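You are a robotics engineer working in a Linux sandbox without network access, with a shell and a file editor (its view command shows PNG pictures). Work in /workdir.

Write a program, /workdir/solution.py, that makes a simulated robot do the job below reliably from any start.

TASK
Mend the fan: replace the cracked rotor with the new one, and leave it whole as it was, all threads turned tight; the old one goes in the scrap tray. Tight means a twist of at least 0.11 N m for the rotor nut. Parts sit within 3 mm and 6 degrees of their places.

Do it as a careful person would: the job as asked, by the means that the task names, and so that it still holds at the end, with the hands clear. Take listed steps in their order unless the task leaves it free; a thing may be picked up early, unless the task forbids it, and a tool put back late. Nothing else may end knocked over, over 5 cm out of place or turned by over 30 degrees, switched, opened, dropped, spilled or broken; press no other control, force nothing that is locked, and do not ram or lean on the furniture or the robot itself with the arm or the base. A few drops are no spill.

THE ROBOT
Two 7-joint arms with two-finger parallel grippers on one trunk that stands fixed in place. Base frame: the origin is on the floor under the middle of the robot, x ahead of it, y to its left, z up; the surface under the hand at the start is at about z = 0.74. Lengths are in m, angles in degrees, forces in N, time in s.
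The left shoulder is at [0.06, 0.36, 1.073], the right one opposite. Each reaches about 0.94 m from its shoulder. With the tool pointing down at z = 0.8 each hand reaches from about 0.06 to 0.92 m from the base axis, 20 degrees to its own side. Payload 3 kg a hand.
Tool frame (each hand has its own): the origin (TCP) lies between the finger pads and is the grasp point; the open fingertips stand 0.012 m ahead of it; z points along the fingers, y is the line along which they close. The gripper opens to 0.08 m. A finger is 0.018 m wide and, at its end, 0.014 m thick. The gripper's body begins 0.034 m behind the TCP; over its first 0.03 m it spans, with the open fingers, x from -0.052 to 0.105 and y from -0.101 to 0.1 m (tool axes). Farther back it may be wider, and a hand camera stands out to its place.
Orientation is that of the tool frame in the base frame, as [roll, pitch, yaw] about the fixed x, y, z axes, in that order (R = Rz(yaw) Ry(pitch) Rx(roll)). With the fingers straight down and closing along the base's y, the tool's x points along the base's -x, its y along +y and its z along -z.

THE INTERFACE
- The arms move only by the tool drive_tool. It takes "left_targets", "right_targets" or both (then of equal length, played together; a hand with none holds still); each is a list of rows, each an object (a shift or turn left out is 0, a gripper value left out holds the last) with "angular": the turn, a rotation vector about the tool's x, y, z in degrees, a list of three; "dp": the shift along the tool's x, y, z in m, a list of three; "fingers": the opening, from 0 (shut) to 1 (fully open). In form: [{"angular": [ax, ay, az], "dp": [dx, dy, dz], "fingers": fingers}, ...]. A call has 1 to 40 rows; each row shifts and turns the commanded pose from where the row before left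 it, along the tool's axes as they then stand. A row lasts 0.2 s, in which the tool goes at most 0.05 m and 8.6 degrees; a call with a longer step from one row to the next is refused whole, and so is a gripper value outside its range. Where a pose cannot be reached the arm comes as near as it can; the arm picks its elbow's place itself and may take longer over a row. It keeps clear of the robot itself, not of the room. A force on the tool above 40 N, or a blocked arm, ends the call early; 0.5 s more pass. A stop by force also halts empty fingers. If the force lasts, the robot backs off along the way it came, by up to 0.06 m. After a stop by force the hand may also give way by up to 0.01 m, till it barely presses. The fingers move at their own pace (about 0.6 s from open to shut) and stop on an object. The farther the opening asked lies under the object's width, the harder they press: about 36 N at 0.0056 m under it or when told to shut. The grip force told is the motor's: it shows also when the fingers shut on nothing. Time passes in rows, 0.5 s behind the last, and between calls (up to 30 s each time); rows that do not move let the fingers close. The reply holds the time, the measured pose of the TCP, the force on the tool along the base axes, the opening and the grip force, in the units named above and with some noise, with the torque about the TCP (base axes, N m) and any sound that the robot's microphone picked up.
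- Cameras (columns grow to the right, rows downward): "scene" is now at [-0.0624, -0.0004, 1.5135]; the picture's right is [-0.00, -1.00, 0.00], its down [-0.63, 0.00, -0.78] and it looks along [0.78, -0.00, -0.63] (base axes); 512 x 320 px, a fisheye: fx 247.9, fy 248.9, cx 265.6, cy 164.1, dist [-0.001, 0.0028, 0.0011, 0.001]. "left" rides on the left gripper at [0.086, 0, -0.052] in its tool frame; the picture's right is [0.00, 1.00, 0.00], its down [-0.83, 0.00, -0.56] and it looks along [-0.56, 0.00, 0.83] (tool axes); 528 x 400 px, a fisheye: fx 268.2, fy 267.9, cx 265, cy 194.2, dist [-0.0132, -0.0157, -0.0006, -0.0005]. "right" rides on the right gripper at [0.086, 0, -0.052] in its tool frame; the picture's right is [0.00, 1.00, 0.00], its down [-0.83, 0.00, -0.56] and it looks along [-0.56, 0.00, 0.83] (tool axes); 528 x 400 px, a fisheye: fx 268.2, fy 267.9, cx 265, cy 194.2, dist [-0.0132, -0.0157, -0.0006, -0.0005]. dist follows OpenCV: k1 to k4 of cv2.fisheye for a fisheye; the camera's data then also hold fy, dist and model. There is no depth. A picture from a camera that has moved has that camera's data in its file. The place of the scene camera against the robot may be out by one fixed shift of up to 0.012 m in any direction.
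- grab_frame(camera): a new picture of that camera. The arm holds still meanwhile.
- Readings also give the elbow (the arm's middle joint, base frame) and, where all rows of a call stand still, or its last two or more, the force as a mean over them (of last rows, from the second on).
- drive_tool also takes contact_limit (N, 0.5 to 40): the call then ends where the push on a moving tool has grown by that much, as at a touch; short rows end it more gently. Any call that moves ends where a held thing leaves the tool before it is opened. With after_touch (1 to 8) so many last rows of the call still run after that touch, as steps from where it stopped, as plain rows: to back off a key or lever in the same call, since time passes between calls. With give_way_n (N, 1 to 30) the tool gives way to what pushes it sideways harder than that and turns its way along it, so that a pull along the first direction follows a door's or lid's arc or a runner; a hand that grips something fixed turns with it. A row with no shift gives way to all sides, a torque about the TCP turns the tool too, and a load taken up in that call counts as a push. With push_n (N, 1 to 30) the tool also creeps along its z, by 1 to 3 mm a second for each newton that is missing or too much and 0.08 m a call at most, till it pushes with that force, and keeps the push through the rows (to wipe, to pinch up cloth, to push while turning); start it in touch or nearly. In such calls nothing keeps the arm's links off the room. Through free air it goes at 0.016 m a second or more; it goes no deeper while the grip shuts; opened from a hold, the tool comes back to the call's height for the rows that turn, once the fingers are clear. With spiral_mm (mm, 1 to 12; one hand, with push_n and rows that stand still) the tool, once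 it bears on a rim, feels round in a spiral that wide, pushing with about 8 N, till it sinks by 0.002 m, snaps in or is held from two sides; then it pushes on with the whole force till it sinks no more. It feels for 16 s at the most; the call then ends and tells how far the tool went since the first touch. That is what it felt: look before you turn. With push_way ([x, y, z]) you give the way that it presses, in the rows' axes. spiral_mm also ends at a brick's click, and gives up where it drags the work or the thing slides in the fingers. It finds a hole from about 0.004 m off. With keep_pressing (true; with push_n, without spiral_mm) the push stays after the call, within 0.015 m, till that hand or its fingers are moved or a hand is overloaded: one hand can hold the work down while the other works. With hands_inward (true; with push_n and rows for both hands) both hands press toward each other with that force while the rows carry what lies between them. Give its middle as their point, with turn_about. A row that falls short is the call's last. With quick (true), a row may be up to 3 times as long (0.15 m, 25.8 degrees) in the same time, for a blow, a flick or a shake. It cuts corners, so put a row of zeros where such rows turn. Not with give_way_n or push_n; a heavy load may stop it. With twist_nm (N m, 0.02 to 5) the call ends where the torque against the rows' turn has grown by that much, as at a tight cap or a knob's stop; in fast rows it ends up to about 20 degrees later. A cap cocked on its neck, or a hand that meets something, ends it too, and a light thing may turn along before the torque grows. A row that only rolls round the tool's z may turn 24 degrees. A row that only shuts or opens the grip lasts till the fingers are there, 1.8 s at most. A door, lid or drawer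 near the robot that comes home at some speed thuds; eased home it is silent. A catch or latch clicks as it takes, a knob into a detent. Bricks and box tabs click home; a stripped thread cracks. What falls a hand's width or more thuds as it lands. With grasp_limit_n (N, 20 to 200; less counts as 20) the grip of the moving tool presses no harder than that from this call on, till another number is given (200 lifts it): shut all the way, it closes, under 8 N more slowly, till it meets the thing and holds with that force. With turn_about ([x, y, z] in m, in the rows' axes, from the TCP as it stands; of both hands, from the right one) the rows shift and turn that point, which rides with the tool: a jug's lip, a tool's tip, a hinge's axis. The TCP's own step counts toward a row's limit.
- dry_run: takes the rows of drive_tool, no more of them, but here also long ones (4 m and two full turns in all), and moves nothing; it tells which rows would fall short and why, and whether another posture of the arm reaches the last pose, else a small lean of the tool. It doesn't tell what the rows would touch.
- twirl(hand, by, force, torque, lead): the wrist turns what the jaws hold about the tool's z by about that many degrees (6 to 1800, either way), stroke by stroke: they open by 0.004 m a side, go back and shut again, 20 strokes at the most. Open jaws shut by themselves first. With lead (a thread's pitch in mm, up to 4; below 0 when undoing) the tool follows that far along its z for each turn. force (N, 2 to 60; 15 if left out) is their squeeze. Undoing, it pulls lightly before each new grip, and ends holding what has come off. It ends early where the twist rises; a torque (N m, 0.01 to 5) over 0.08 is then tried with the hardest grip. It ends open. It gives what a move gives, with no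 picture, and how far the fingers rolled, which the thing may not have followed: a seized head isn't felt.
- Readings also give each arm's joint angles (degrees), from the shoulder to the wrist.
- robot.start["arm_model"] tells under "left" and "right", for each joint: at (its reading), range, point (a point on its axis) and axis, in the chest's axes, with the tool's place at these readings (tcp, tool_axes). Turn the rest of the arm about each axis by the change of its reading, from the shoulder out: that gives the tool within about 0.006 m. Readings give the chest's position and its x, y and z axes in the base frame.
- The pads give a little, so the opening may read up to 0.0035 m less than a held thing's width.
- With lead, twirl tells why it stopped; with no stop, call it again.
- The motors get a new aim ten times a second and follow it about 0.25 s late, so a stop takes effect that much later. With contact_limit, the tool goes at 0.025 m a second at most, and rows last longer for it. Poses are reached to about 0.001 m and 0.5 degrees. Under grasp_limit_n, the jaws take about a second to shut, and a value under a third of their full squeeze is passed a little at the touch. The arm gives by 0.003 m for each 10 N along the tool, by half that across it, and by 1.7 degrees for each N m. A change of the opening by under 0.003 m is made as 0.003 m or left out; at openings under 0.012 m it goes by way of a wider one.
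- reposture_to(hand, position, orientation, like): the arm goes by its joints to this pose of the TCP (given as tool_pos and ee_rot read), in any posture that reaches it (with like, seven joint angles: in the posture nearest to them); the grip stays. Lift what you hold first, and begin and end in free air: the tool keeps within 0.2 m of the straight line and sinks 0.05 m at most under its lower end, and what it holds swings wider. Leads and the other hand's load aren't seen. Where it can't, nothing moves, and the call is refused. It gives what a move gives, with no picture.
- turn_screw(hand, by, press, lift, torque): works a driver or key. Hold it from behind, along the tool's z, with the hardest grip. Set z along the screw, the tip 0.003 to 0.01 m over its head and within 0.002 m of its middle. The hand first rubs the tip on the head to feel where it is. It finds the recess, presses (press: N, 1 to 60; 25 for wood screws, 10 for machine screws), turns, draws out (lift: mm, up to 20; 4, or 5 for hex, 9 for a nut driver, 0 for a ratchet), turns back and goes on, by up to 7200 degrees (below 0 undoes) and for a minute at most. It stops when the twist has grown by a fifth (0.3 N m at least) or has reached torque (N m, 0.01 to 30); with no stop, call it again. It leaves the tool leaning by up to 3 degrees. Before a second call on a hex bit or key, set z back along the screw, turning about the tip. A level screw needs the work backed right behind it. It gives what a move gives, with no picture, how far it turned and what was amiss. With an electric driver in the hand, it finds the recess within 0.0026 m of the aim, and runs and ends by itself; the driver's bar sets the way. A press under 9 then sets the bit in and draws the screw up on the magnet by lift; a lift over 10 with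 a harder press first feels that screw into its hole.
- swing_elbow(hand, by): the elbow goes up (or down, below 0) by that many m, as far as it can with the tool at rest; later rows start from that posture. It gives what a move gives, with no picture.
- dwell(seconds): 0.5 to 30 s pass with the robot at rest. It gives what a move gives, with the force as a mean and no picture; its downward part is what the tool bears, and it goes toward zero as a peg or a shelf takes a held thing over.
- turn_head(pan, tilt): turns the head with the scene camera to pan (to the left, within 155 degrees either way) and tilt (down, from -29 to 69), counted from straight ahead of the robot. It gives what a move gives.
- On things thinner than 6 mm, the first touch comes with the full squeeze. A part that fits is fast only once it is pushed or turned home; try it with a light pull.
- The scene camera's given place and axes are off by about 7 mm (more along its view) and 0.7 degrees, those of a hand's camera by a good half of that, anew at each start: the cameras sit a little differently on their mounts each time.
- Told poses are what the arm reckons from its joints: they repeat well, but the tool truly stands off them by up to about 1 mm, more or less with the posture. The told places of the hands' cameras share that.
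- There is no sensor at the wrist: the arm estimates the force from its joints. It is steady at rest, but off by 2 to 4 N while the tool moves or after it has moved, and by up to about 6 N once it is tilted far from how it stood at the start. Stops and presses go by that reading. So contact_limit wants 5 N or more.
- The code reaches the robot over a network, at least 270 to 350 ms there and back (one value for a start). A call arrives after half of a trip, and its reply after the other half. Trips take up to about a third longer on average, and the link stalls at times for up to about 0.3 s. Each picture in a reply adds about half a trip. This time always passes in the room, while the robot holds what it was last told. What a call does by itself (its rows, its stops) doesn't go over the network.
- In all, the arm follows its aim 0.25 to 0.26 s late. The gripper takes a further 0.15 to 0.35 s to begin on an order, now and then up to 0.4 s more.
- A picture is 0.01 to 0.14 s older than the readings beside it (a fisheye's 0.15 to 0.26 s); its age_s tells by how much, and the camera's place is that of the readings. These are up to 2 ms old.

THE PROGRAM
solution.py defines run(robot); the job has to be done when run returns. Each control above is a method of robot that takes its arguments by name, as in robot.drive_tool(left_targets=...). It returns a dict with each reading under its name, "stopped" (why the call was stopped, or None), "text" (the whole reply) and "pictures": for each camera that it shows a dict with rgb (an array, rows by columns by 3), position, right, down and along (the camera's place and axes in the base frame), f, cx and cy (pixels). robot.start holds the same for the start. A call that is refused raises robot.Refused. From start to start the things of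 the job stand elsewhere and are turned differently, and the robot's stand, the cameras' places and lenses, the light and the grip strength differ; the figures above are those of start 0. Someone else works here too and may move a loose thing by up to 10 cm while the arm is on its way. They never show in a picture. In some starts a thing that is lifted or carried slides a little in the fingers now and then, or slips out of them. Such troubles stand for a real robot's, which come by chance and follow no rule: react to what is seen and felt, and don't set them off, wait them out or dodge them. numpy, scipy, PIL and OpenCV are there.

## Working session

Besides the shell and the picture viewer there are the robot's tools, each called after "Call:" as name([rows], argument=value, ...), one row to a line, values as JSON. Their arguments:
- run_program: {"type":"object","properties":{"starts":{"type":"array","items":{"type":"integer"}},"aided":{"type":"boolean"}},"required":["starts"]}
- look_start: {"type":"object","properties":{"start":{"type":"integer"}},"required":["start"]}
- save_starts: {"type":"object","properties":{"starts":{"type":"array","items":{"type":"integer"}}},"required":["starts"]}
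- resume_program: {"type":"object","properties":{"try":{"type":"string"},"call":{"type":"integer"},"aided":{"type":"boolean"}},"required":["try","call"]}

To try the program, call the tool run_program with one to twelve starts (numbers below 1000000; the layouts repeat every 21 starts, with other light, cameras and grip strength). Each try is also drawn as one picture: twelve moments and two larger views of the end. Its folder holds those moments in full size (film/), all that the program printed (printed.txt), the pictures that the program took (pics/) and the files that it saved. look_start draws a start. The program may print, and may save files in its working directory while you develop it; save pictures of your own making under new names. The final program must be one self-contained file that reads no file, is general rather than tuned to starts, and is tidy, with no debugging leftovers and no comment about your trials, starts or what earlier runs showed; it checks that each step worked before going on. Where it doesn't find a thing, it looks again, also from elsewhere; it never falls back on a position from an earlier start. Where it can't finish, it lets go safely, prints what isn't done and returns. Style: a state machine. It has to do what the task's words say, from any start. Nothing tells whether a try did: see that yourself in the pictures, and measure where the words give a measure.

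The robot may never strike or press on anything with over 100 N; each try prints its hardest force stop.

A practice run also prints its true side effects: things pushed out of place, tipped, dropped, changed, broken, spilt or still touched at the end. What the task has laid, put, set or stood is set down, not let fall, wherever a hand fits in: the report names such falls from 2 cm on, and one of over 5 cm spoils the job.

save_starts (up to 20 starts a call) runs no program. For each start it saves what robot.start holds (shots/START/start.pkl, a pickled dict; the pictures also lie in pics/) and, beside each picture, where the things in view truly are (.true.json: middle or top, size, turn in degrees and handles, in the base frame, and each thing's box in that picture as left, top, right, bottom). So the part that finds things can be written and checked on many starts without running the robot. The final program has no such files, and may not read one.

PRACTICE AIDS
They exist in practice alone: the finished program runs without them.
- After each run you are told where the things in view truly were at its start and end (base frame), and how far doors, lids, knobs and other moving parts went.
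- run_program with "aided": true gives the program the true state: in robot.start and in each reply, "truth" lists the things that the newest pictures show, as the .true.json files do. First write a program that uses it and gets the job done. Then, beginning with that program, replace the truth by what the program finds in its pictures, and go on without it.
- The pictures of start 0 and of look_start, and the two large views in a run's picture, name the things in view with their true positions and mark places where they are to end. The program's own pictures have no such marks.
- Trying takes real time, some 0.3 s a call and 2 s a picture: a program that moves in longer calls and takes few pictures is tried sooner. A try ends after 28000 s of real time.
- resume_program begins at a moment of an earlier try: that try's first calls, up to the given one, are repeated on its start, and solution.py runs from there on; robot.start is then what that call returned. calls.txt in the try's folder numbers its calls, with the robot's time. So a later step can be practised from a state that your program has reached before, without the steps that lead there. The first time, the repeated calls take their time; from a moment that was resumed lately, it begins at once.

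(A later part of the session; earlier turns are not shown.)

```bash
cd /workdir && cat src/g_rescue.py src/h_job.py
```

```text
# ---------------------------------------------------------------- fallen parts

class Rescue(Bench):
    """The ways to get back a part that has slipped out of the fingers."""

    def recover(self):
        for part in self.things:
            for _ in range(4):
                if part.astray:
                    self.search(part)
                    part.astray = not self.stands_properly(part)
                if part.astray:
                    self.stand_up(part)
            if part.astray:
                raise Setback(f'the {part.name} does not stand upright')

    def nearer_arm(self, point):
        arms = [arm for arm in (self.left, self.right) if arm.mount]
        return self.use(min(arms, key=lambda arm: apart(point, SHOULDER[arm.side])))

    def search(self, part):
        """Look from all round at where a part fell, then at other places, and at last at the part from close by."""
        places = [np.array([x, y, 0]) for x, y in LOOKOUTS['left'] + LOOKOUTS['right']]
        for place in sorted([part.pose.p, *places], key=lambda place: apart(place, part.pose.p)):
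            views = self.nearer_arm(place).look_round(place, CRUISE + 0.04)
            if self.claim(part, find_tumbled(views, part.kind, place, 0.25)):
                views = self.close_views(self.nearer_arm(part.pose.p), part)
                if self.claim(part, find_tumbled(views, part.kind, part.pose.p, 0.025)):
                    return
        raise Setback(f'the {part.name} is lost')

    def close_views(self, arm, part):
        views = []
        top = part.pose(part.kind.hull)[:, 2].max()
        for quarter in (75, -15, -105, -180):
            yaw = outward(arm.side, part.pose.p) + quarter * SIGN[arm.side]
            poses = [Pose(part.pose.p - polar(0.015, yaw + turn), attitude(yaw + turn)).at(top + rise)
                     for rise in np.arange(0.025 + part.kind.radius / 3, 0.25, 0.025) for turn in (0, -25, 25)]
            free = np.isfinite(self.costs(arm, poses, part)) & (self.finger_room(poses, 0.08, part) > 0.008)
            if free.any():
                arm.travel(poses[free.argmax()], width=0.08)
            views.append(arm.look() if free.any() else arm.look_at(part.pose.p, turn=quarter * SIGN[arm.side] / 2))
        return views

    def finger_room(self, poses, opening, part):
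        fingers = [(0, side * (opening / 2 + y), z) for side in (-1, 1) for y, z in ((0.007, 0.003), (0.013, -0.016))]
        balls = np.array([np.column_stack([pose(fingers), np.full(4, 0.009)]) for pose in poses])
        return clearance(balls, self.obstacles(part))

    def stands_properly(self, part):
        """Whether a part stands upright on the table, in the tray or on its seat."""
        pose, seat = part.pose, self.place_of(part)
        if apart(pose.p, seat.p) < 0.003:
            z, play = seat.p[2], 0.01 if part is self.nut else 0.003
        else:
            z, play = TRAY_FLOOR if apart(pose.p, self.tray.pose.p) < 0.08 else TABLE, 0.003
        if pose.tilt > (25 if part.kind.small else 4) or abs(pose.p[2] - z) > play:
            return False
        part.pose = upright(pose.p, z, pose.yaw)
        return True

    def tumbled_grips(self, part):
        """Grips across the axis of a part that lies anyhow, each with its angle to the usual grip."""
        kind, pose = part.kind, part.pose
        frame = spin(bearing(pose.R[:, 2])) @ rotation([0, pose.tilt, 0])
        floor = max(TABLE, pose(kind.hull)[:, 2].min())
        for yaw, lean in itertools.product(ALL_ROUND, range(-180, 180, 6)):
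            R = frame @ attitude(yaw, lean)
            depth = tip_depth(attitude(yaw, lean))
            if R[2, 2] > -0.6:
                continue
            if kind.small:
                grip = Pose(pose(UP * 0.009), R)
                if abs(R[2, 1]) < 0.1:
                    yield grip.at(floor + 0.002 + tip_depth(R)), abs(lean)
            elif not 40 < abs(lean) < 150:
                yield Pose(pose(UP * (kind.grip - 0.012 + depth if abs(lean) < 90 else 0.004 - depth)), R), abs(lean)

    def stand_up(self, part):
        """Pick a part up as it lies, and set it on the table as nearly upright as the hand allows."""
        grips, skews = zip(*self.tumbled_grips(part))
        opening = part.kind.width + 0.012
        room = self.finger_room(grips, opening, part)
        arm = self.nearer_arm(part.pose.p)
        costs = 0.3 * self.costs(arm, grips, part) + skews + np.where(room > -0.003, -3000 * np.minimum(room, 0.004), np.inf)
        if not np.isfinite(costs.min()):
            raise Setback(f'the fingers cannot get at the {part.name}')
        grip = grips[costs.argmin()]
        arm.travel(grip + 0.035 * unit(UP - grip.R[2, 1] * grip.R[:, 1]), width=opening)
        arm.feel(grip)
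        self.grasp(arm, part)
        arm.take(part)
        if arm.feel(arm.aim + UP * 0.05, limit=9, step=0.004):
            arm.release()
            raise Setback(f'the {part.name} is caught')
        arm.move(arm.within_reach(arm.aim.at(CRUISE + 0.03)), still=2)
        arm.check_hold()
        self.park(arm, self.right if part is self.old else self.left, arm)


# ---------------------------------------------------------------- the job

class State(Enum):
    """The steps of the job, in their order."""
    SURVEY = 'find the fan, the new rotor and the scrap tray'
    FETCH = 'bring the new rotor within reach'
    UNCLIP = 'pull the clips off'
    OPEN = 'lift the guard off'
    UNSCREW = 'take the nut off'
    REMOVE = 'take the cracked rotor off'
    MOUNT = 'put the new rotor on'
    SCREW = 'turn the nut on tight'
    CLOSE = 'put the guard back'
    CLIP = 'press the clips home'
    SCRAP = 'lay the cracked rotor in the scrap tray'
    DONE = 'done'


class Job(Rescue):
    """A state machine: each state has a method of its name, which gives the next state or raises Setback."""

    TRIES = 8

    def survey(self):
        left_view, right_view = self.left.look(), self.right.look()
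        self.note_bare_table(left_view)
        self.note_bare_table(right_view)
        self.spot(left_view, self.fan, 0.5, TABLE)
        self.calibrate(self.left, self.fan)
        self.fan_home.pose = self.fan.pose
        for thing in (self.tray, self.new):
            if not self.spot(right_view, thing, 0.5, TABLE):
                self.locate(self.right, thing)
        for thing in (self.fan, self.tray, self.new):
            self.bare |= np.linalg.norm(self.cells - thing.pose.p * [1, 1, 0], axis=-1) < thing.kind.radius + 0.01
        for part in (self.guard, self.nut, self.old, *self.clips):
            part.pose = self.place_of(part)
        self.clips.sort(key=lambda clip: -apart(clip.pose.p, SHOULDER['left']))
        return State.FETCH

    def fetch(self):
        self.locate(self.handiest(self.new) or self.left, self.new)
        if not self.handiest(self.new):
            self.make_way(self.new)
        self.ferry(self.new, self.left)
        self.put_fan_back()
        return State.UNCLIP

    def make_way(self, part):
        """Slide the fan aside, so that a part behind it can be reached."""
        here, place = self.fan.pose, None
        for spot in self.free_spots(self.fan, here.p)[:250]:
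            self.fan.pose = here + (spot - here.p) * 0.8
            if self.grip_on(self.left, part, part.pose.p, LEANS) and apart(spot, SHOULDER['left']) < 0.76:
                place = Pose(spot, here.R)
                break
        self.fan.pose = here
        if place is None:
            raise Setback(f'the {part.name} is out of reach')
        self.slide_fan(place)

    def unclip(self):
        for clip in self.clips:
            if not self.on_table(clip):
                self.pull_off(clip)
                self.park(self.left)
        return State.OPEN

    def reach_round(self, clip):
        """Put the left fingers round a clip; gives the right hand's way to just over the guard."""
        left, columns = self.left, SHUT_FAN.columns(self.fan.pose)
        for grip, holds in plan_pulls(self.fan.pose.p, clip.pose.p, columns):
            left.travel(grip + UP * 0.045, width=CLIP.width + 0.011, still=1)
            left.aim = left.pose
            if left.feel(grip, step=0.004) and left.pose.p[2] > grip.p[2] + 0.003:
                raise Setback('the fingers did not get round a clip')
            for hold in holds:
                way = plan_approach(grip, hold + UP * 0.01, columns)
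                if self.right.can_go(*way, hold):
                    return way
        centre = self.fan.pose.p
        self.slide_fan(Pose(self.free_spots(self.fan, centre + 0.035 * unit(WITHIN_BOTH - centre))[0], self.fan.pose.R))
        raise Setback('the fan had to be moved for both hands to reach it')

    def pull_off(self, clip):
        """Pull a clip off its stud while the right hand holds the fan down."""
        left, right = self.left, self.right
        self.locate(left, self.fan)
        clip.pose = self.place_of(clip)
        far, near, hover = self.reach_round(clip)
        self.grasp(left, clip)
        grip, hold = left.aim, left.pose.inverse() @ clip.pose
        try:
            right.move(far, near, width=0)
            right.move(hover, step=0.015, still=1)
            right.bear_down(hover + UP * -0.01, 28, stride=0.008)
            for rise in (0.012, 0.004, 0.004):
                left.move(left.aim + UP * rise, step=0.001)
                if left.grips(CLIP) and left.pose.p[2] > left.aim.p[2] - 0.002:
                    clip.pose = left.pose @ hold
                    left.take(clip)
                    return
            raise Setback('a clip did not come off')
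        finally:
            if not left.load:
                left.move(grip if left.grips(CLIP) else left.aim, step=0.003)
                left.jaws(CLIP.width + 0.011)
            if apart(right.aim.p, hover.p) < 0.03:
                right.move(hover, step=0.005)
                right.move(near, far, REST['right'])

    def open(self):
        self.fan.kind = OPEN_FAN
        if not self.on_table(self.guard):
            self.obtain(self.left, self.guard, turns=(-60, 60, 180))
            self.park(self.left)
        return State.UNSCREW

    def centre_on_nut(self):
        """Bring the open fingers round the nut on the shaft; gives how far it stands above its seat."""
        arm, nut = self.left, self.nut
        R = attitude(outward('left', self.fan.pose.p))
        if apart(arm.aim.p, self.fan.pose.p) > 0.01:
            self.locate(arm, self.fan)
            arm.travel(Pose(self.place_of(nut).p + UP * 0.05, R), width=0.046, still=0)
        arm.move(Pose(arm.aim.p, R), still=2)
        view = arm.look()
        self.follow_fan(view)
        place = self.place_of(nut)
        fits = [fit([view], NUT.shape, place + UP * rise, np.array([0.0003, 0.0003, 0.004, 0, 0, 0])) for rise in (0, 0.004, 0.008)]
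        nut.pose, match, _ = max(fits, key=lambda result: result[1])
        if match < 0.3:
            raise Setback('the nut is not on the shaft')
        arm.settle(Pose(nut.pose.p + UP * NUT.grip, R))
        return nut.pose.p[2] - place.p[2]

    def unscrew(self):
        arm = self.left
        for by, force in [(-20, 50)] + [(-1100, 20)] * 6:
            if self.on_table(self.nut):
                return State.REMOVE
            self.centre_on_nut()
            arm.twirl(by, force)
            if 'come off' in arm.stopped and arm.grips(NUT):
                self.nut.pose = Pose(arm.pose.p - UP * NUT.grip)
                arm.take(self.nut)
                arm.move(arm.aim + UP * 0.02, step=0.004)
                self.park(arm)
        raise Setback('the nut did not come off')

    def remove(self):
        left, right, old = self.left, self.right, self.old
        self.locate(left, old)
        if not self.on_table(old):
            old.seat = self.new.seat = Pose(old.seat.p, spin(old.pose.yaw - self.fan.pose.yaw))
            if self.grip_on(right, old, old.pose.p + polar(0.005, 45), self.tray_leans()):
                self.calibrate(right, self.new)
                self.lay_in_tray()
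            else:
                self.obtain(left, old)
                self.park(left, right, left)
        return State.MOUNT

    def mount(self):
        arm = self.left
        self.locate(arm, self.fan)
        self.obtain(arm, self.new)
        self.thread_on(self.new, SHAFT_TOP, [self.place_of(self.new).yaw + turn for turn in (0, 120, 240)])
        arm.release()
        self.follow_fan(self.locate(arm, self.new))
        return State.MOUNT if self.on_table(self.new) else State.SCREW

    def screw(self):
        arm = self.left
        if self.on_table(self.nut):
            self.locate(arm, self.fan)
            self.obtain(arm, self.nut)
            self.thread_on(self.nut, SHAFT_TOP, ALL_ROUND, short=0.0078)
            arm.twirl(720, 15)
        for _ in range(8):
            self.centre_on_nut()
            arm.twirl(1000, 15, torque=1.5 * TIGHT)
            if 'twist' in arm.stopped and self.centre_on_nut() < 0.0015 and self.tighten():
                arm.move(arm.aim + UP * 0.03, step=0.015)
                return State.CLOSE
        raise Setback('the nut did not come tight')

    def tighten(self):
        """Turn the seated nut a little further with a hard grip; True if it holds against that."""
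        arm = self.left
        self.grasp(arm, self.nut)
        idle, twists = arm.torque, []
        for _ in range(8):
            arm.move(arm.aim @ Pose(R=spin(1.7)), still=2)
            twists.append(arm.torque)
        arm.jaws(0.046)
        return np.percentile(twists, 75) - (idle + arm.torque) / 2 > 1.2 * TIGHT

    def close(self):
        arm = self.left
        if self.on_table(self.guard):
            self.locate(arm, self.fan)
            self.obtain(arm, self.guard, turns=(-60, 60))
            self.thread_on(self.guard, STUD_TOP, [self.fan.pose.yaw])
            arm.release()
        self.locate(arm, self.guard)
        if self.on_table(self.guard):
            raise Setback('the guard is not on the fan')
        self.fan.kind = SHUT_FAN
        return State.CLIP

    def clip(self):
        arm = self.left
        for clip in self.clips:
            if clip.done:
                continue
            self.locate(arm, self.fan)
            place = self.place_of(clip).p
            yaws = [bearing(place - self.fan.pose.p) + turn for turn in (0, -9, 9, -18, 18, 180, 171, 189, 162, 198)]
            leans = self.leans_at(arm, clip, place, yaws)
            arm.snapped = False
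            if self.on_table(clip):
                self.obtain(arm, clip, leans)
                turn = clip.pose.yaw - bearing(-arm.pose.R[:, 0])
                self.thread_on(clip, STUD_TOP, [yaw + turn for yaw in yaws], short=0.001)
                arm.release(margin=0.011)
            clip.done = arm.snapped or self.press_home(place, self.grip_on(arm, clip, place, leans, yaws).R)
            if not clip.done:
                self.pull_off(clip)
                raise Setback('a clip did not snap home')
        self.locate(arm, self.fan)
        self.put_fan_back()
        return State.SCRAP

    def press_home(self, place, R):
        """Press on a clip with the shut fingertips; True if it snapped."""
        arm = self.left
        edge = (np.clip(-0.05 * R[2, 0], -0.007, 0.007), 0, 0.012)
        touch = Pose(place + UP * CLIP_HEIGHT - R @ edge, R)
        arm.travel(touch + UP * 0.01, width=0, still=5)
        arm.bear_down(touch, 34, stride=0.004)
        arm.move(touch + UP * 0.012, step=0.004)
        return arm.snapped

    def tray_leans(self):
        return self.leans_at(self.right, self.old, self.tray.pose.p + (0.005, 0, 0))

    def lay_in_tray(self):
        arm = self.right
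        self.locate(arm, self.tray)
        self.obtain(arm, self.old, self.tray_leans())
        tool = self.carrying(arm, self.tray.pose.p, TRAY_FLOOR)
        if tool is None:
            raise Setback('the scrap tray is out of reach')
        self.set_down(arm, tool)
        self.old.done = True

    def scrap(self):
        arm, old, tray = self.right, self.old, self.tray
        if not old.done:
            self.ferry(old, arm, self.tray_leans())
            self.calibrate(arm, old)
            self.lay_in_tray()
        old.done = self.spot(self.locate(arm, tray), old, 0.02) and apart(old.pose.p, tray.pose.p) < 0.02
        if not old.done:
            raise Setback('the cracked rotor does not lie in the tray')
        return State.DONE

    def withdraw(self):
        """Set down whatever is held, and take both hands away."""
        for step in (self.free_hands, self.put_fan_back, lambda: self.use(self.left), lambda: self.use(self.right)):
            try:
                step()
            except self.setbacks as setback:
                print(f'While withdrawing: {setback}.')

    def run(self, state=State.SURVEY):
        tries = dict.fromkeys(State, 0)
        while state is not State.DONE and tries[state] < self.TRIES:
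            tries[state] += 1
            try:
                self.free_hands()
                self.recover()
                state = getattr(self, state.name.lower())()
            except self.setbacks as setback:
                print(f'While trying to {state.value}: {setback}.')
        self.withdraw()
        steps = list(State)
        undone = [step.value for step in steps[steps.index(state):-1]]
        print('Not done: ' + '; '.join(undone) + '.' if undone else 'The fan is mended and the cracked rotor is in the tray.')


def run(robot):
    Job(robot).run()
```

```bash
cd /workdir && cat tools/lg.sh tools/sl.sh dev/drop.py; ls runs/022_start0; for s in 0 1 2 3 5 6 7 8 9 10 11 12; do echo "== $s"; cut -c1-160 runs/022_start$s/printed.txt | uniq -c | head -14; done
```

```text
#!/bin/bash
# lg.sh run/start from to [width]
f=/workdir/runs/${1/\//_start}/log.txt
awk -v a=$2 -v b=$3 '/^[0-9]+ /{n=$1} n>=a && n<=b' $f | grep -v -e '^      T' -e grab_frame | cut -c1-${4:-200}
#!/bin/bash
# sl.sh run/start from to name : compact log with the truth of one kind of part
f=/workdir/runs/${1/\//_start}/log.txt
python3 - "$f" "$2" "$3" "$4" <<'P'
import sys,re
f,a,b,name=sys.argv[1:]; n=0; last=None
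for l in open(f):
    m=re.match(r'(\d+) ',l)
    if m: n=int(m[1])
    if not int(a)<=n<=int(b): continue
    if l.startswith('      T'):
        t=[x.strip()[10:] for x in l[7:].split(';') if name in x]
        new=[x for x in t if x not in (last or [])]
        if new: print('      T',n,*new)
        last=(last or [])+t
    elif 'grab_frame' in l or 'look_at' in l or 'close_views' in l or 'STATE' in l or 'halted' in l: pass
    else: print(re.sub(r' Mz \S+| g \S+|; the commanded.*','',l.rstrip())[:210])
P
DROPS = {(0.4996, 0.2944, 1.1589, 0.5307, -0.1466, 1.0781): ('nut', 'out', 0.0, 0.935), (0.5203, 0.2104, 1.0525, 0.6057, -0.2614, 1.1303): ('nut', 'out', 0.04, 0.9), (0.489, 0.162, 1.1211, 0.5032, -0.1941, 1.0825): ('nut', 'out', 0.08, 0.9), (0.5618, 0.2856, 1.1252, 0.5104, -0.275, 1.1212): ('nut', 'out', 0.16, 0.9), (0.5744, 0.3132, 1.1188, 0.5728, -0.2182, 1.0922): ('nut', 'in', 0.05, 0.9), (0.47, 0.213, 1.0597, 0.6099, -0.3405, 1.1096): ('cr', 'out', 0.0, 0.96), (0.5832, 0.2818, 1.0563, 0.5319, -0.1038, 1.1175): ('cr', 'out', 0.04, 0.9), (0.5278, 0.2147, 1.0858, 0.5416, -0.2347, 1.1543): ('new', 'in', 0.08, 0.9), (0.6466, 0.2311, 1.1461, 0.4503, -0.2491, 1.0566): ('guard', 'out', 0.04, 0.9), (0.601, 0.2883, 1.1503, 0.5269, -0.192, 1.1552): ('guard', 'in', 0.1, 0.9), (0.4764, 0.2106, 1.0696, 0.5074, -0.2363, 1.0833): ('clip', 'in', 0.06, 0.9), (0.5061, 0.1949, 1.1559, 0.5805, -0.194, 1.1392): ('clip', 'out', 0.0, 0.96)}

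_init, _move = Job.__init__, Arm.move
def __init__(s, robot):
    global JOB, DROP
    _init(s, robot); JOB = s
    DROP = DROPS[min(DROPS, key=lambda k: np.linalg.norm(np.array(k) - [*robot.start['left_tool_pos'], *robot.start['right_tool_pos']]))]
def move(s, *targets, width=None, step=0.04, still=0):
    global DROP
    if DROP and s.load and s.load.name.startswith(DROP[0]):
        poses = [s.aim] + route(s.side, s.aim, targets, 0.005, roll=s.roll)
        ds = [apart(p.p, JOB.fan.pose.p) for p in poses]
        for i, p in enumerate(poses):
            if p.p[2] >= DROP[3] and (ds[i] >= DROP[2] if DROP[1] == 'out' else ds[0] > 0.14 and ds[i] <= DROP[2]):
                print('DROP', DROP); DROP = None
                _move(s, *poses[i::-8][::-1], step=step)
                s.play([{'fingers': min(1, (s.opening + 0.008) / 0.08)}]); s.jaws(0); s.halted()
    return _move(s, *targets, width=width, step=step, still=still)
Job.__init__, Arm.move = __init__, move
calls.txt
film
film.png
log.txt
pics
printed.txt
snap_000_SURVEY.txt
snap_013_FETCH.txt
snap_043_UNCLIP.txt
snap_109_OPEN.txt
solution.py
== 0
      1 [121] While trying to lift the guard off: the guard slipped out of the fingers.
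      1 [142] While trying to lift the guard off: the fingers missed the guard.
      1 [162] While trying to lift the guard off: the fingers missed the guard.
      1 [182] While trying to lift the guard off: the fingers missed the guard.
      1 [202] While trying to lift the guard off: the fingers missed the guard.
      1 [222] While trying to lift the guard off: the fingers missed the guard.
      1 [242] While trying to lift the guard off: the fingers missed the guard.
      1 [262] While trying to lift the guard off: the fingers missed the guard.
      1 [263] Not done: lift the guard off; take the nut off; take the cracked rotor off; put the new rotor on; turn the nut on tight; put the guard back; press the cli
== 1
      1 [150] DROP ('nut', 'out', 0.04, 0.9)
      1 [154] While trying to take the nut off: the nut slipped out of the fingers.
      1 [263] While trying to take the nut off: the nut is lost.
      1 [329] While trying to take the nut off: the fingers cannot get at the nut.
      1 [400] While trying to take the nut off: the left arm stopped: stopped in row 23 (left hand): the force on the tool passed its limit at 58 N (the readings are fr
      1 [448] While trying to take the nut off: the left arm stopped: stopped in row 16 (left hand): the force on the tool passed its limit at 40 N (the readings are fr
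      1 [584] While trying to take the nut off: the nut is lost.
      1 [692] While trying to take the nut off: the left arm stopped: stopped in row 18 (left hand): the force on the tool passed its limit at 54 N (the readings are fr
      1 [825] While trying to take the nut off: the nut is lost.
      1 [826] Not done: take the nut off; take the cracked rotor off; put the new rotor on; turn the nut on tight; put the guard back; press the clips home; lay the cra
== 2
      1 [143] DROP ('nut', 'out', 0.08, 0.9)
      1 [147] While trying to take the nut off: the nut slipped out of the fingers.
      1 [387] The fan is mended and the cracked rotor is in the tray.
== 3
      1 [141] DROP ('nut', 'out', 0.16, 0.9)
      1 [145] While trying to take the nut off: the nut slipped out of the fingers.
      1 [432] While trying to press the clips home: the fingers missed the clip.
      1 [496] While trying to press the clips home: the fingers cannot get at the clip.
      1 [512] While trying to press the clips home: the fingers cannot get at the clip.
      1 [528] While trying to press the clips home: the fingers cannot get at the clip.
      1 [544] While trying to press the clips home: the fingers cannot get at the clip.
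      1 [560] While trying to press the clips home: the fingers cannot get at the clip.
      1 [576] While trying to press the clips home: the fingers cannot get at the clip.
      1 [592] While trying to press the clips home: the fingers cannot get at the clip.
      1 [593] Not done: press the clips home; lay the cracked rotor in the scrap tray.
== 5
      1 [191] DROP ('nut', 'in', 0.05, 0.9)
      1 [195] While trying to turn the nut on tight: the nut slipped out of the fingers.
      1 [284] While trying to turn the nut on tight: the right arm stopped: stopped in row 13 (right hand): the force on the tool passed its limit at 48 N (the readings
      1 [382] While trying to turn the nut on tight: the right arm stopped: stopped in row 12 (right hand): the force on the tool passed its limit at 42 N (the readings
      1 [408] While trying to turn the nut on tight: the left arm stopped: stopped in row 22 (left hand): the force on the tool passed its limit at 69 N (the readings a
      1 [426] While trying to turn the nut on tight: the fingers cannot get at the nut.
      1 [516] While trying to turn the nut on tight: the left arm stopped: stopped in row 40 (left hand): the force on the tool passed its limit at 40 N (the readings a
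      1 [613] While trying to turn the nut on tight: the right arm stopped: stopped in row 13 (right hand): the force on the tool passed its limit at 47 N (the readings
      1 [680] While trying to turn the nut on tight: the left arm stopped: stopped in row 40 (left hand): the force on the tool passed its limit at 40 N (the readings a
      1 [681] Not done: turn the nut on tight; put the guard back; press the clips home; lay the cracked rotor in the scrap tray.
== 6
      1 [150] DROP ('cr', 'out', 0.0, 0.96)
      1 [154] While trying to take the cracked rotor off: the cracked rotor slipped out of the fingers.
      1 [396] The fan is mended and the cracked rotor is in the tray.
== 7
      1 [163] DROP ('cr', 'out', 0.04, 0.9)
      1 [167] While trying to take the cracked rotor off: the cracked rotor slipped out of the fingers.
      1 [307] While trying to take the cracked rotor off: the right arm stopped: stopped in row 12 (right hand): the force on the tool passed its limit at 40 N (the rea
      1 [505] The fan is mended and the cracked rotor is in the tray.
== 8
      1 [36] While trying to bring the new rotor within reach: the new rotor slipped out of the fingers.
      1 [213] DROP ('new', 'in', 0.08, 0.9)
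      1 [217] While trying to put the new rotor on: the new rotor slipped out of the fingers.
      1 [279] While trying to put the new rotor on: the new rotor slipped out of the fingers.
      1 [338] While trying to put the new rotor on: the new rotor slipped out of the fingers.
      1 [516] The fan is mended and the cracked rotor is in the tray.
== 9
      1 [114] DROP ('guard', 'out', 0.04, 0.9)
      1 [118] While trying to lift the guard off: the guard slipped out of the fingers.
      1 [139] While trying to lift the guard off: the fingers missed the guard.
      1 [159] While trying to lift the guard off: the fingers missed the guard.
      1 [179] While trying to lift the guard off: the fingers missed the guard.
      1 [199] While trying to lift the guard off: the fingers missed the guard.
      1 [219] While trying to lift the guard off: the fingers missed the guard.
      1 [239] While trying to lift the guard off: the fingers missed the guard.
      1 [259] While trying to lift the guard off: the fingers missed the guard.
      1 [260] Not done: lift the guard off; take the nut off; take the cracked rotor off; put the new rotor on; turn the nut on tight; put the guard back; press the cli
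== 10
      1 [60] While trying to pull the clips off: the clip slipped out of the fingers.
      1 [94] While trying to pull the clips off: the clip slipped out of the fingers.
      1 [300] DROP ('guard', 'in', 0.1, 0.9)
      1 [304] While trying to put the guard back: the guard slipped out of the fingers.
      1 [324] While trying to put the guard back: the fingers missed the guard.
      1 [344] While trying to put the guard back: the fingers missed the guard.
      1 [364] While trying to put the guard back: the fingers missed the guard.
      1 [384] While trying to put the guard back: the fingers missed the guard.
      1 [404] While trying to put the guard back: the fingers missed the guard.
      1 [424] While trying to put the guard back: the fingers missed the guard.
      1 [444] While trying to put the guard back: the fingers missed the guard.
      1 [445] Not done: put the guard back; press the clips home; lay the cracked rotor in the scrap tray.
== 11
      1 [37] While trying to bring the new rotor within reach: the new rotor slipped out of the fingers.
      1 [66] While trying to bring the new rotor within reach: the new rotor slipped out of the fingers.
      1 [325] DROP ('clip', 'in', 0.06, 0.9)
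      1 [329] While trying to press the clips home: the clip slipped out of the fingers.
      1 [353] While trying to press the clips home: the clip slipped out of the fingers.
      1 [521] The fan is mended and the cracked rotor is in the tray.
== 12
      1 [57] DROP ('clip', 'out', 0.0, 0.96)
      1 [61] While trying to pull the clips off: the clip slipped out of the fingers.
      1 [316] While trying to press the clips home: the fingers missed the clip.
      1 [474] The fan is mended and the cracked rotor is in the tray.
```

```bash
cd /workdir && cat tools/pic.py tools/vt.py tools/t8.py | head -120; cat dev/hooks.py
```

```text
# pic.py cols scale run:call ...  -> view/a.png
import sys,cv2,numpy as np,glob,re
def path(spec):
    run,call=spec.split(':'); d=glob.glob(f'/workdir/runs/{run.replace("/","_start")}')[0]
    n=sum(1 for l in open(d+'/calls.txt') if 'grab_frame' in l and int(l.split()[0])<=int(call))
    fs=sorted(f for f in glob.glob(d+'/pics/*.png') if '/000_' not in f)
    tot=sum(1 for l in open(d+'/calls.txt') if 'grab_frame' in l)
    return fs[n-1-(tot-len(fs))]
if __name__=='__main__':
    cols,S=int(sys.argv[1]),float(sys.argv[2]); ims=[]
    for s in sys.argv[3:]:
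        f=path(s); print(s,f); im=cv2.resize(cv2.imread(f),(int(528*S),int(400*S))); cv2.putText(im,s,(2,14),0,0.5,(0,255,255)); ims.append(im)
    ims+=[np.zeros_like(ims[0])]*(-len(ims)%cols)
    cv2.imwrite('/workdir/view/a.png',np.vstack([np.hstack(ims[i:i+cols]) for i in range(0,len(ims),cols)]))
import json,glob,sys,time
exec(''.join(open('/workdir/src/%s.py'%n).read() for n in ('a_geometry','b_shapes','c_vision')))
np.set_printoptions(suppress=True,precision=4,linewidth=200)
CAM=Pose([0.086,0,-0.052],np.column_stack([[0,1,0],[-math.cos(math.radians(34.2)),0,-math.sin(math.radians(34.2))],[-math.sin(math.radians(34.2)),0,math.cos(math.radians(34.2))]]))
def V(f,mount=Pose(),opening=0.08):
    d=json.load(open(f[:-4]+'.json')); d['rgb']=cv2.imread(f)[:,:,::-1].copy()
    told=Pose(d['position'],Rotation.from_matrix(np.column_stack([d[k] for k in ('right','down','along')])).as_matrix())
    v=View(d,told@CAM.inverse(),opening,mount); v.f=f; return v
def draw(v,shape,pose,S=2,crop=None):
    im=cv2.resize(v.picture['rgb'][:,:,::-1]*(0.6+0.4*v.clear[...,None]),None,fx=S,fy=S,interpolation=cv2.INTER_CUBIC).clip(0,255).astype(np.uint8)
    P,uv,n,sure=v.edges(shape,pose,1.5); q=v.project(pose(P)); m=np.abs(((q-uv)*n).sum(1))
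    for a,s,e in zip(q,sure[:,0],m):
        cv2.circle(im,tuple(int(x) for x in ((a+0.5)*S-0.5)*16),14,(0,255,0) if s>0.3 and e<0.9 else (255,0,255) if s>0.3 else (255,0,0),-1,cv2.LINE_AA,4)
    if crop and len(q):
        c=((q.min(0)+q.max(0))/2*S); h=int((q.max(0)-q.min(0)).max()*S*0.6)+8
        im=cv2.resize(cv2.getRectSubPix(im,(2*h,2*h),tuple(c)),(crop,crop))
    elif crop: im=cv2.resize(im,(crop,crop))
    cv2.putText(im,'/'.join(v.f.split('/')[-3::2]),(2,12),0,0.4,(0,255,255))
    return im
def sheet(ims,cols,name='a'):
    ims=list(ims)+[np.zeros_like(ims[0])]*(-len(ims)%cols)
    cv2.imwrite('/workdir/view/%s.png'%name,np.vstack([np.hstack(ims[i:i+cols]) for i in range(0,len(ims),cols)]))
def sh(p): return '%s yaw %.2f tilt %.2f'%(p.p,p.yaw,p.tilt)
def shm(m): return '%s %s'%((m.p*1000).round(2),Rotation.from_matrix(m.R).as_rotvec(degrees=True).round(2))
sys.path.insert(0,'/workdir/tools'); from pic import path as picpath
import re,ast
def RV(spec):
    """view of run/start:call with the run's mount and opening"""
    f=picpath(spec); side=f[:-4].split('_')[-1]; call=int(spec.split(':')[1]); mount=None; op=0.08
    for l in open('/'.join(f.split('/')[:-2])+'/log.txt'):
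        m=re.match(r' +mount %s (\[.*?\]) (\[.*?\])'%side,l)
        if m: mount=Pose(np.array(ast.literal_eval(m[1]))/1000,rotation(ast.literal_eval(m[2])))
        m=re.match(r'(\d+) \S+ %s .* o (\S+) g'%side[0].upper(),l)
        if m and int(m[1])<=call: op=float(m[2]); w=l.split(); tool=Pose(eval(w[4]),Rotation.from_euler('xyz',eval(w[5]),degrees=True).as_matrix())
    v=V(f,mount,op); v=View(v.picture,tool,op,mount); v.f='a/'+spec.split('/')[0]+'/b/'+spec.split('/')[1]; return v
exec(open('/workdir/tools/vt.py').read())
def last4(run,call):
    d=glob.glob(f'/workdir/runs/{run.replace("/","_start")}')[0]
    cs=[int(l.split()[0]) for l in open(d+'/calls.txt') if 'grab_frame' in l and int(l.split()[0])<=call][-4:]
    return ['%s:%d'%(run,c) for c in cs]
CASES=[('020/32',298,(0.664,0.268),'lying'),('020/32',342,(0.711,0.395),'lying'),('020/32',379,(0.699,0.408),'upside-down'),('020/32',410,(0.658,0.438),'lying'),('020/32',477,(0.715,0.39),'lying -0.56,0.83'),('020/32',515,(0.699,0.413),'upright'),('020/36',351,(0.713,0.503),'upright'),('020/36',379,(0.724,0.446),'lying -0.68,0.73')]
def crop(v,p,half=24,size=170):
    uv=v.project(np.array(p)); im=cv2.getRectSubPix(v.picture['rgb'][:,:,::-1].copy(),(2*half,2*half),tuple(map(float,uv)))
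    return cv2.resize(im,(size,size),interpolation=cv2.INTER_CUBIC)
if __name__=='__main__':
    ims=[]
    for run,call,near,what in CASES:
        for s in last4(run,call):
            im=crop(RV(s),(*near,0.748)); cv2.putText(im,s[4:]+' '+what[:7],(2,12),0,0.4,(0,255,255)); ims.append(im)
    sheet(ims,8)


# ======== dev hooks
import pickle, base64, traceback, zlib
np.set_printoptions(suppress=True, precision=4, linewidth=250)
LOG = []
CALLS = [0]
def log(*a): LOG.append(' '.join(str(x) for x in a))
class Spy:
    def __init__(s, r): s.r = r; s.start = r.start; s.Refused = r.Refused; s.clock = 0
    def __getattr__(s, n):
        def f(**kw):
            rep = getattr(s.r, n)(**kw); CALLS[0] += 1
            side = kw.get('hand') or kw.get('camera') or ('left' if 'left_targets' in kw else 'right')
            if side == 'scene': side = 'left'
            st = [fr.name for fr in traceback.extract_stack()[:-1] if fr.name not in ('play', 'run', 'w', '<listcomp>', '<module>')][-3:]
            extra = [l for l in rep['text'].split('\n') if l and not l.startswith(('left_', 'right_', 'chest', 'head', 'clock', 'left joints', 'right joints', 'stops so far'))]
            if side + '_tool_pos' not in rep: log(CALLS[0], n, side, '' if n == 'grab_frame' else rep['text'][:300])
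            else: log(CALLS[0], rep['clock'], side[0].upper(), '.'.join(st), *[str(rep[side + k]).replace(' ', '') for k in ('_tool_pos', '_ee_rot', '_force')], 'Mz', rep[side + '_moment'][2], 'o', rep[side + '_opening'], 'g', rep[side + '_grasp_force'],
                ' | '.join('TOUCH' if 'as much as was asked' in e else e[:200] for e in extra if n != 'grab_frame' or 'heard' in e))
            if n == 'grab_frame' and rep.get('truth'):
                log('      T', '; '.join('%s %s %s %s' % (t['name'][-9:], str(t['centre']).replace(' ', ''), t['yaw'], t['tilt']) for t in rep['truth'] if 'centre' in t and 'leaf' not in t['name']))
            return rep
        return f
def sh(p): return '%s yaw %.1f tilt %.1f' % (p.p, p.yaw, p.tilt)
def hook(cls, name, after=None, before=None):
    g = getattr(cls, name)
    def w(s, *a, **k):
        b = before(s, *a, **k) if before else None
        r = g(s, *a, **k)
        if after: after(s, r, b, *a, **k)
        return r
    setattr(cls, name, w)
_fit = fit
LAST = [0]
def fit(*a, **k):
    r = _fit(*a, **k); LAST[0] = max(LAST[0], r[1]); return r
def q():
    v = LAST[0]; LAST[0] = 0; return 'q %.2f' % v
hook(Bench, 'spot', lambda s, r, b, v, t, *a, **k: log('      spot', t.name, r, sh(t.pose) if t.pose else '', q()))
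hook(Bench, 'follow_fan', lambda s, r, b, *a, **k: log('      fan', r, sh(s.fan.pose), q()))
hook(Arm, 'check_hold', lambda arm, r, b, *a: log('      hold', arm.load.name, (arm.hold.p * 1000).round(1), 'd', ((arm.hold.p - b.p) * 1000).round(1), Rotation.from_matrix(arm.hold.R @ b.R.T).as_rotvec(degrees=True).round(1), sh(arm.load.pose), q()), lambda arm, *a: arm.hold)
hook(Arm, 'calibrate', lambda s, r, b, t: log('      mount', s.side, (s.mount.p * 1000).round(2).tolist(), Rotation.from_matrix(s.mount.R).as_rotvec(degrees=True).round(2).tolist(), sh(t.pose), q()))
hook(Rescue, 'search', lambda s, r, b, t: log('      search', t.name, sh(t.pose), t.pose.R[:, 2], q()))
hook(Job, 'centre_on_nut', lambda s, r, b, *a, **k: log('      nut', r, sh(s.nut.pose), q()))
KINDS = {k: v for k, v in globals().items() if isinstance(v, Kind)}
def enc(o, s):
    if isinstance(o, Pose): return ('P', o.p, o.R, [k for k in REST if REST[k] is o])
    if isinstance(o, Kind): return ('K', [k for k in KINDS if KINDS[k] is o][0])
    if isinstance(o, Thing): return ('T', s.things.index(o))
    return ('V', o)
def dec(e, s):
    return (REST[e[3][0]] if e[3] else Pose(e[1], e[2])) if e[0] == 'P' else KINDS[e[1]] if e[0] == 'K' else s.things[e[1]] if e[0] == 'T' else e[1]
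def snap(s, name):
    d = [{k: enc(v, s) for k, v in vars(o).items() if k not in ('robot', 'text', 'seat') or (k == 'seat' and o in (s.new, s.old))} for o in s.things + [s.left, s.right]]
    open('snap_%03d_%s.txt' % (CALLS[0], name), 'w').write(base64.b64encode(zlib.compress(pickle.dumps((CALLS[0], name, d, s.bare)))).decode())
    log('==== STATE', name); open('log.txt', 'w').write('\n'.join(LOG) + '\n')
    if name == STOP: raise KeyboardInterrupt
for st in list(State)[:-1]:
    hook(Job, st.name.lower(), before=lambda s, n=st.name: snap(s, n))
_print = print
def print(*a): _print('[%d]' % CALLS[0], *a); log('>>>>', *a)
def run(robot):
    spy = Spy(robot)
    try:
        job = Job(spy); state = State.SURVEY
        if SNAP:
            CALLS[0], name, d, job.bare = pickle.loads(zlib.decompress(base64.b64decode(SNAP))); state = State[name]
            for o, e in zip(job.things + [job.left, job.right], d):
                for k, v in e.items(): setattr(o, k, dec(v, job))
            job.clips.sort(key=lambda clip: -apart(job.place_of(clip).p, SHOULDER['left'])); job.fan_home.pose = job.fan.pose
        job.run(state)
    except KeyboardInterrupt: pass
    except Exception: print(traceback.format_exc()[-900:])
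    open('log.txt', 'w').write('\n'.join(LOG) + '\n')
```

```bash
cd /workdir && tools/sl.sh 022/0 109 145 guard | cut -c1-190; python3 tools/pic.py 3 0.8 022/0:123 022/0:131 022/0:135 022/9:128 022/9:132 022/10:316 >/dev/null
```

```text
109 270.4 L release.move.move [0.6616,0.348,0.7837] [180.0,9.7,119.5] [-0.7,-0.1,-0.3] o 0.0266
110 274.1 L travel.move.move [0.6868,0.1585,0.9993] [179.9,-0.2,162.1] [-2.3,0.2,-1.3] o 0.0799
      T 111 [0.699,0.15,0.901] -89.0 0
      spot guard True [0.7095 0.1513 0.877 ] yaw 0.5 tilt 0.0 q 0.91
112 277.8 L travel.move.move [0.7109,0.1506,0.9647] [-180.0,-0.2,120.6] [1.2,1.2,-1.6] o 0.063
      spot guard True [0.7095 0.1513 0.877 ] yaw 0.8 tilt 0.0 q 0.89
114 280.2 L pick.settle.feel [0.7103,0.1514,0.9453] [-180.0,-0.2,120.6] [-0.8,-0.9,-1.0] o 0.063
115 281.6 L pick.settle.feel [0.7099,0.151,0.9455] [-180.0,-0.2,120.6] [0.2,0.0,0.1] o 0.063
116 283.6 L pick.sink.feel [0.7099,0.1508,0.925] [-180.0,-0.2,120.6] [-0.2,-0.5,-0.4] o 0.063
117 285.6 L pick.grasp.jaws [0.7101,0.1511,0.9251] [-180.0,-0.2,120.6] [-1.1,0.7,-1.0] o 0.0407
      hold guard [ 0.6 -0.  48.1] d [ 0.3 -0.  -0. ] [-0.1 -0.1  0. ] [0.7097 0.1517 0.877 ] yaw 0.7 tilt 0.1 q 0.85
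119 289.0 L pick.move.move [0.7098,0.1506,0.9706] [-180.0,-0.2,120.6] [-1.0,-0.9,-3.0] o 0.0407
120 291.0 L travel.move.move [0.693,0.3074,0.98] [-180.0,0.0,145.8] [-0.8,-2.9,-1.2] o 0.0162 stopped in row 6 (left hand): the held thing left the tool
>>>> While trying to lift the guard off: the guard slipped out of the fingers.
122 297.3 L travel.move.move [0.6843,0.2844,1.0195] [179.9,-0.2,-109.7] [0.3,-0.6,-1.3] o 0.0799
      T 123 [0.637,0.45,0.764] 121.0 178
124 301.8 L travel.move.move [0.6684,0.3149,1.0686] [-179.9,0.0,165.2] [1.9,0.4,-2.7] o 0.0799
126 306.4 L travel.move.move [0.6968,0.3323,1.0083] [-179.9,0.1,80.2] [0.4,-0.6,-1.8] o 0.0799
128 310.8 L travel.move.move [0.7178,0.3059,1.0377] [-180.0,0.1,-4.8] [-0.4,-0.7,-2.2] o 0.0799
130 326.0 L travel.move.move [0.6443,0.4411,0.8497] [180.0,-0.2,-95.9] [-0.3,-0.6,-1.7] o 0.0799
131 327.1 L travel.move.move [0.6442,0.4412,0.8498] [180.0,-0.2,-95.9] [-0.3,-0.6,-1.7] o 0.0799
133 333.0 L travel.move.move [0.631,0.4581,0.8493] [-179.8,-0.1,174.3] [-0.1,-0.6,-1.3] o 0.0799
135 338.9 L travel.move.move [0.6473,0.4713,0.8495] [-179.9,-0.1,84.2] [-1.6,0.6,-0.6] o 0.0799
137 344.5 L travel.move.move [0.6604,0.4587,0.8499] [179.7,0.0,9.2] [-1.6,0.1,-1.1] o 0.0799
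      search guard [0.6451 0.4568 0.7875] yaw 22.2 tilt 177.6 [ 0.0414 -0.0024 -0.9991] q 0.88
139 354.0 L travel.move.move [0.6441,0.4569,0.8296] [-179.3,-27.7,-169.2] [0.1,1.2,-2.7] o 0.0529
140 358.6 L recover.stand_up.feel [0.6444,0.4568,0.7955] [-179.3,-27.7,-169.2] [0.7,0.3,-0.2] o 0.0529
141 360.6 L stand_up.grasp.jaws [0.6444,0.4569,0.7956] [-179.3,-27.7,-168.7] [-0.5,0.3,0.0] o 0.0
142 362.3 L stand_up.grasp.jaws [0.6444,0.457,0.7956] [-179.3,-27.7,-168.7] [-0.5,0.4,0.1] o 0.0526
>>>> While trying to lift the guard off: the fingers missed the guard.
143 366.9 L travel.move.move [0.643,0.4318,1.0166] [180.0,-0.4,-96.1] [0.1,1.3,-1.2] o 0.0796
145 371.5 L travel.move.move [0.6206,0.4577,1.0661] [-179.8,-0.2,179.0] [-0.6,-0.2,0.2] o 0.0796
```

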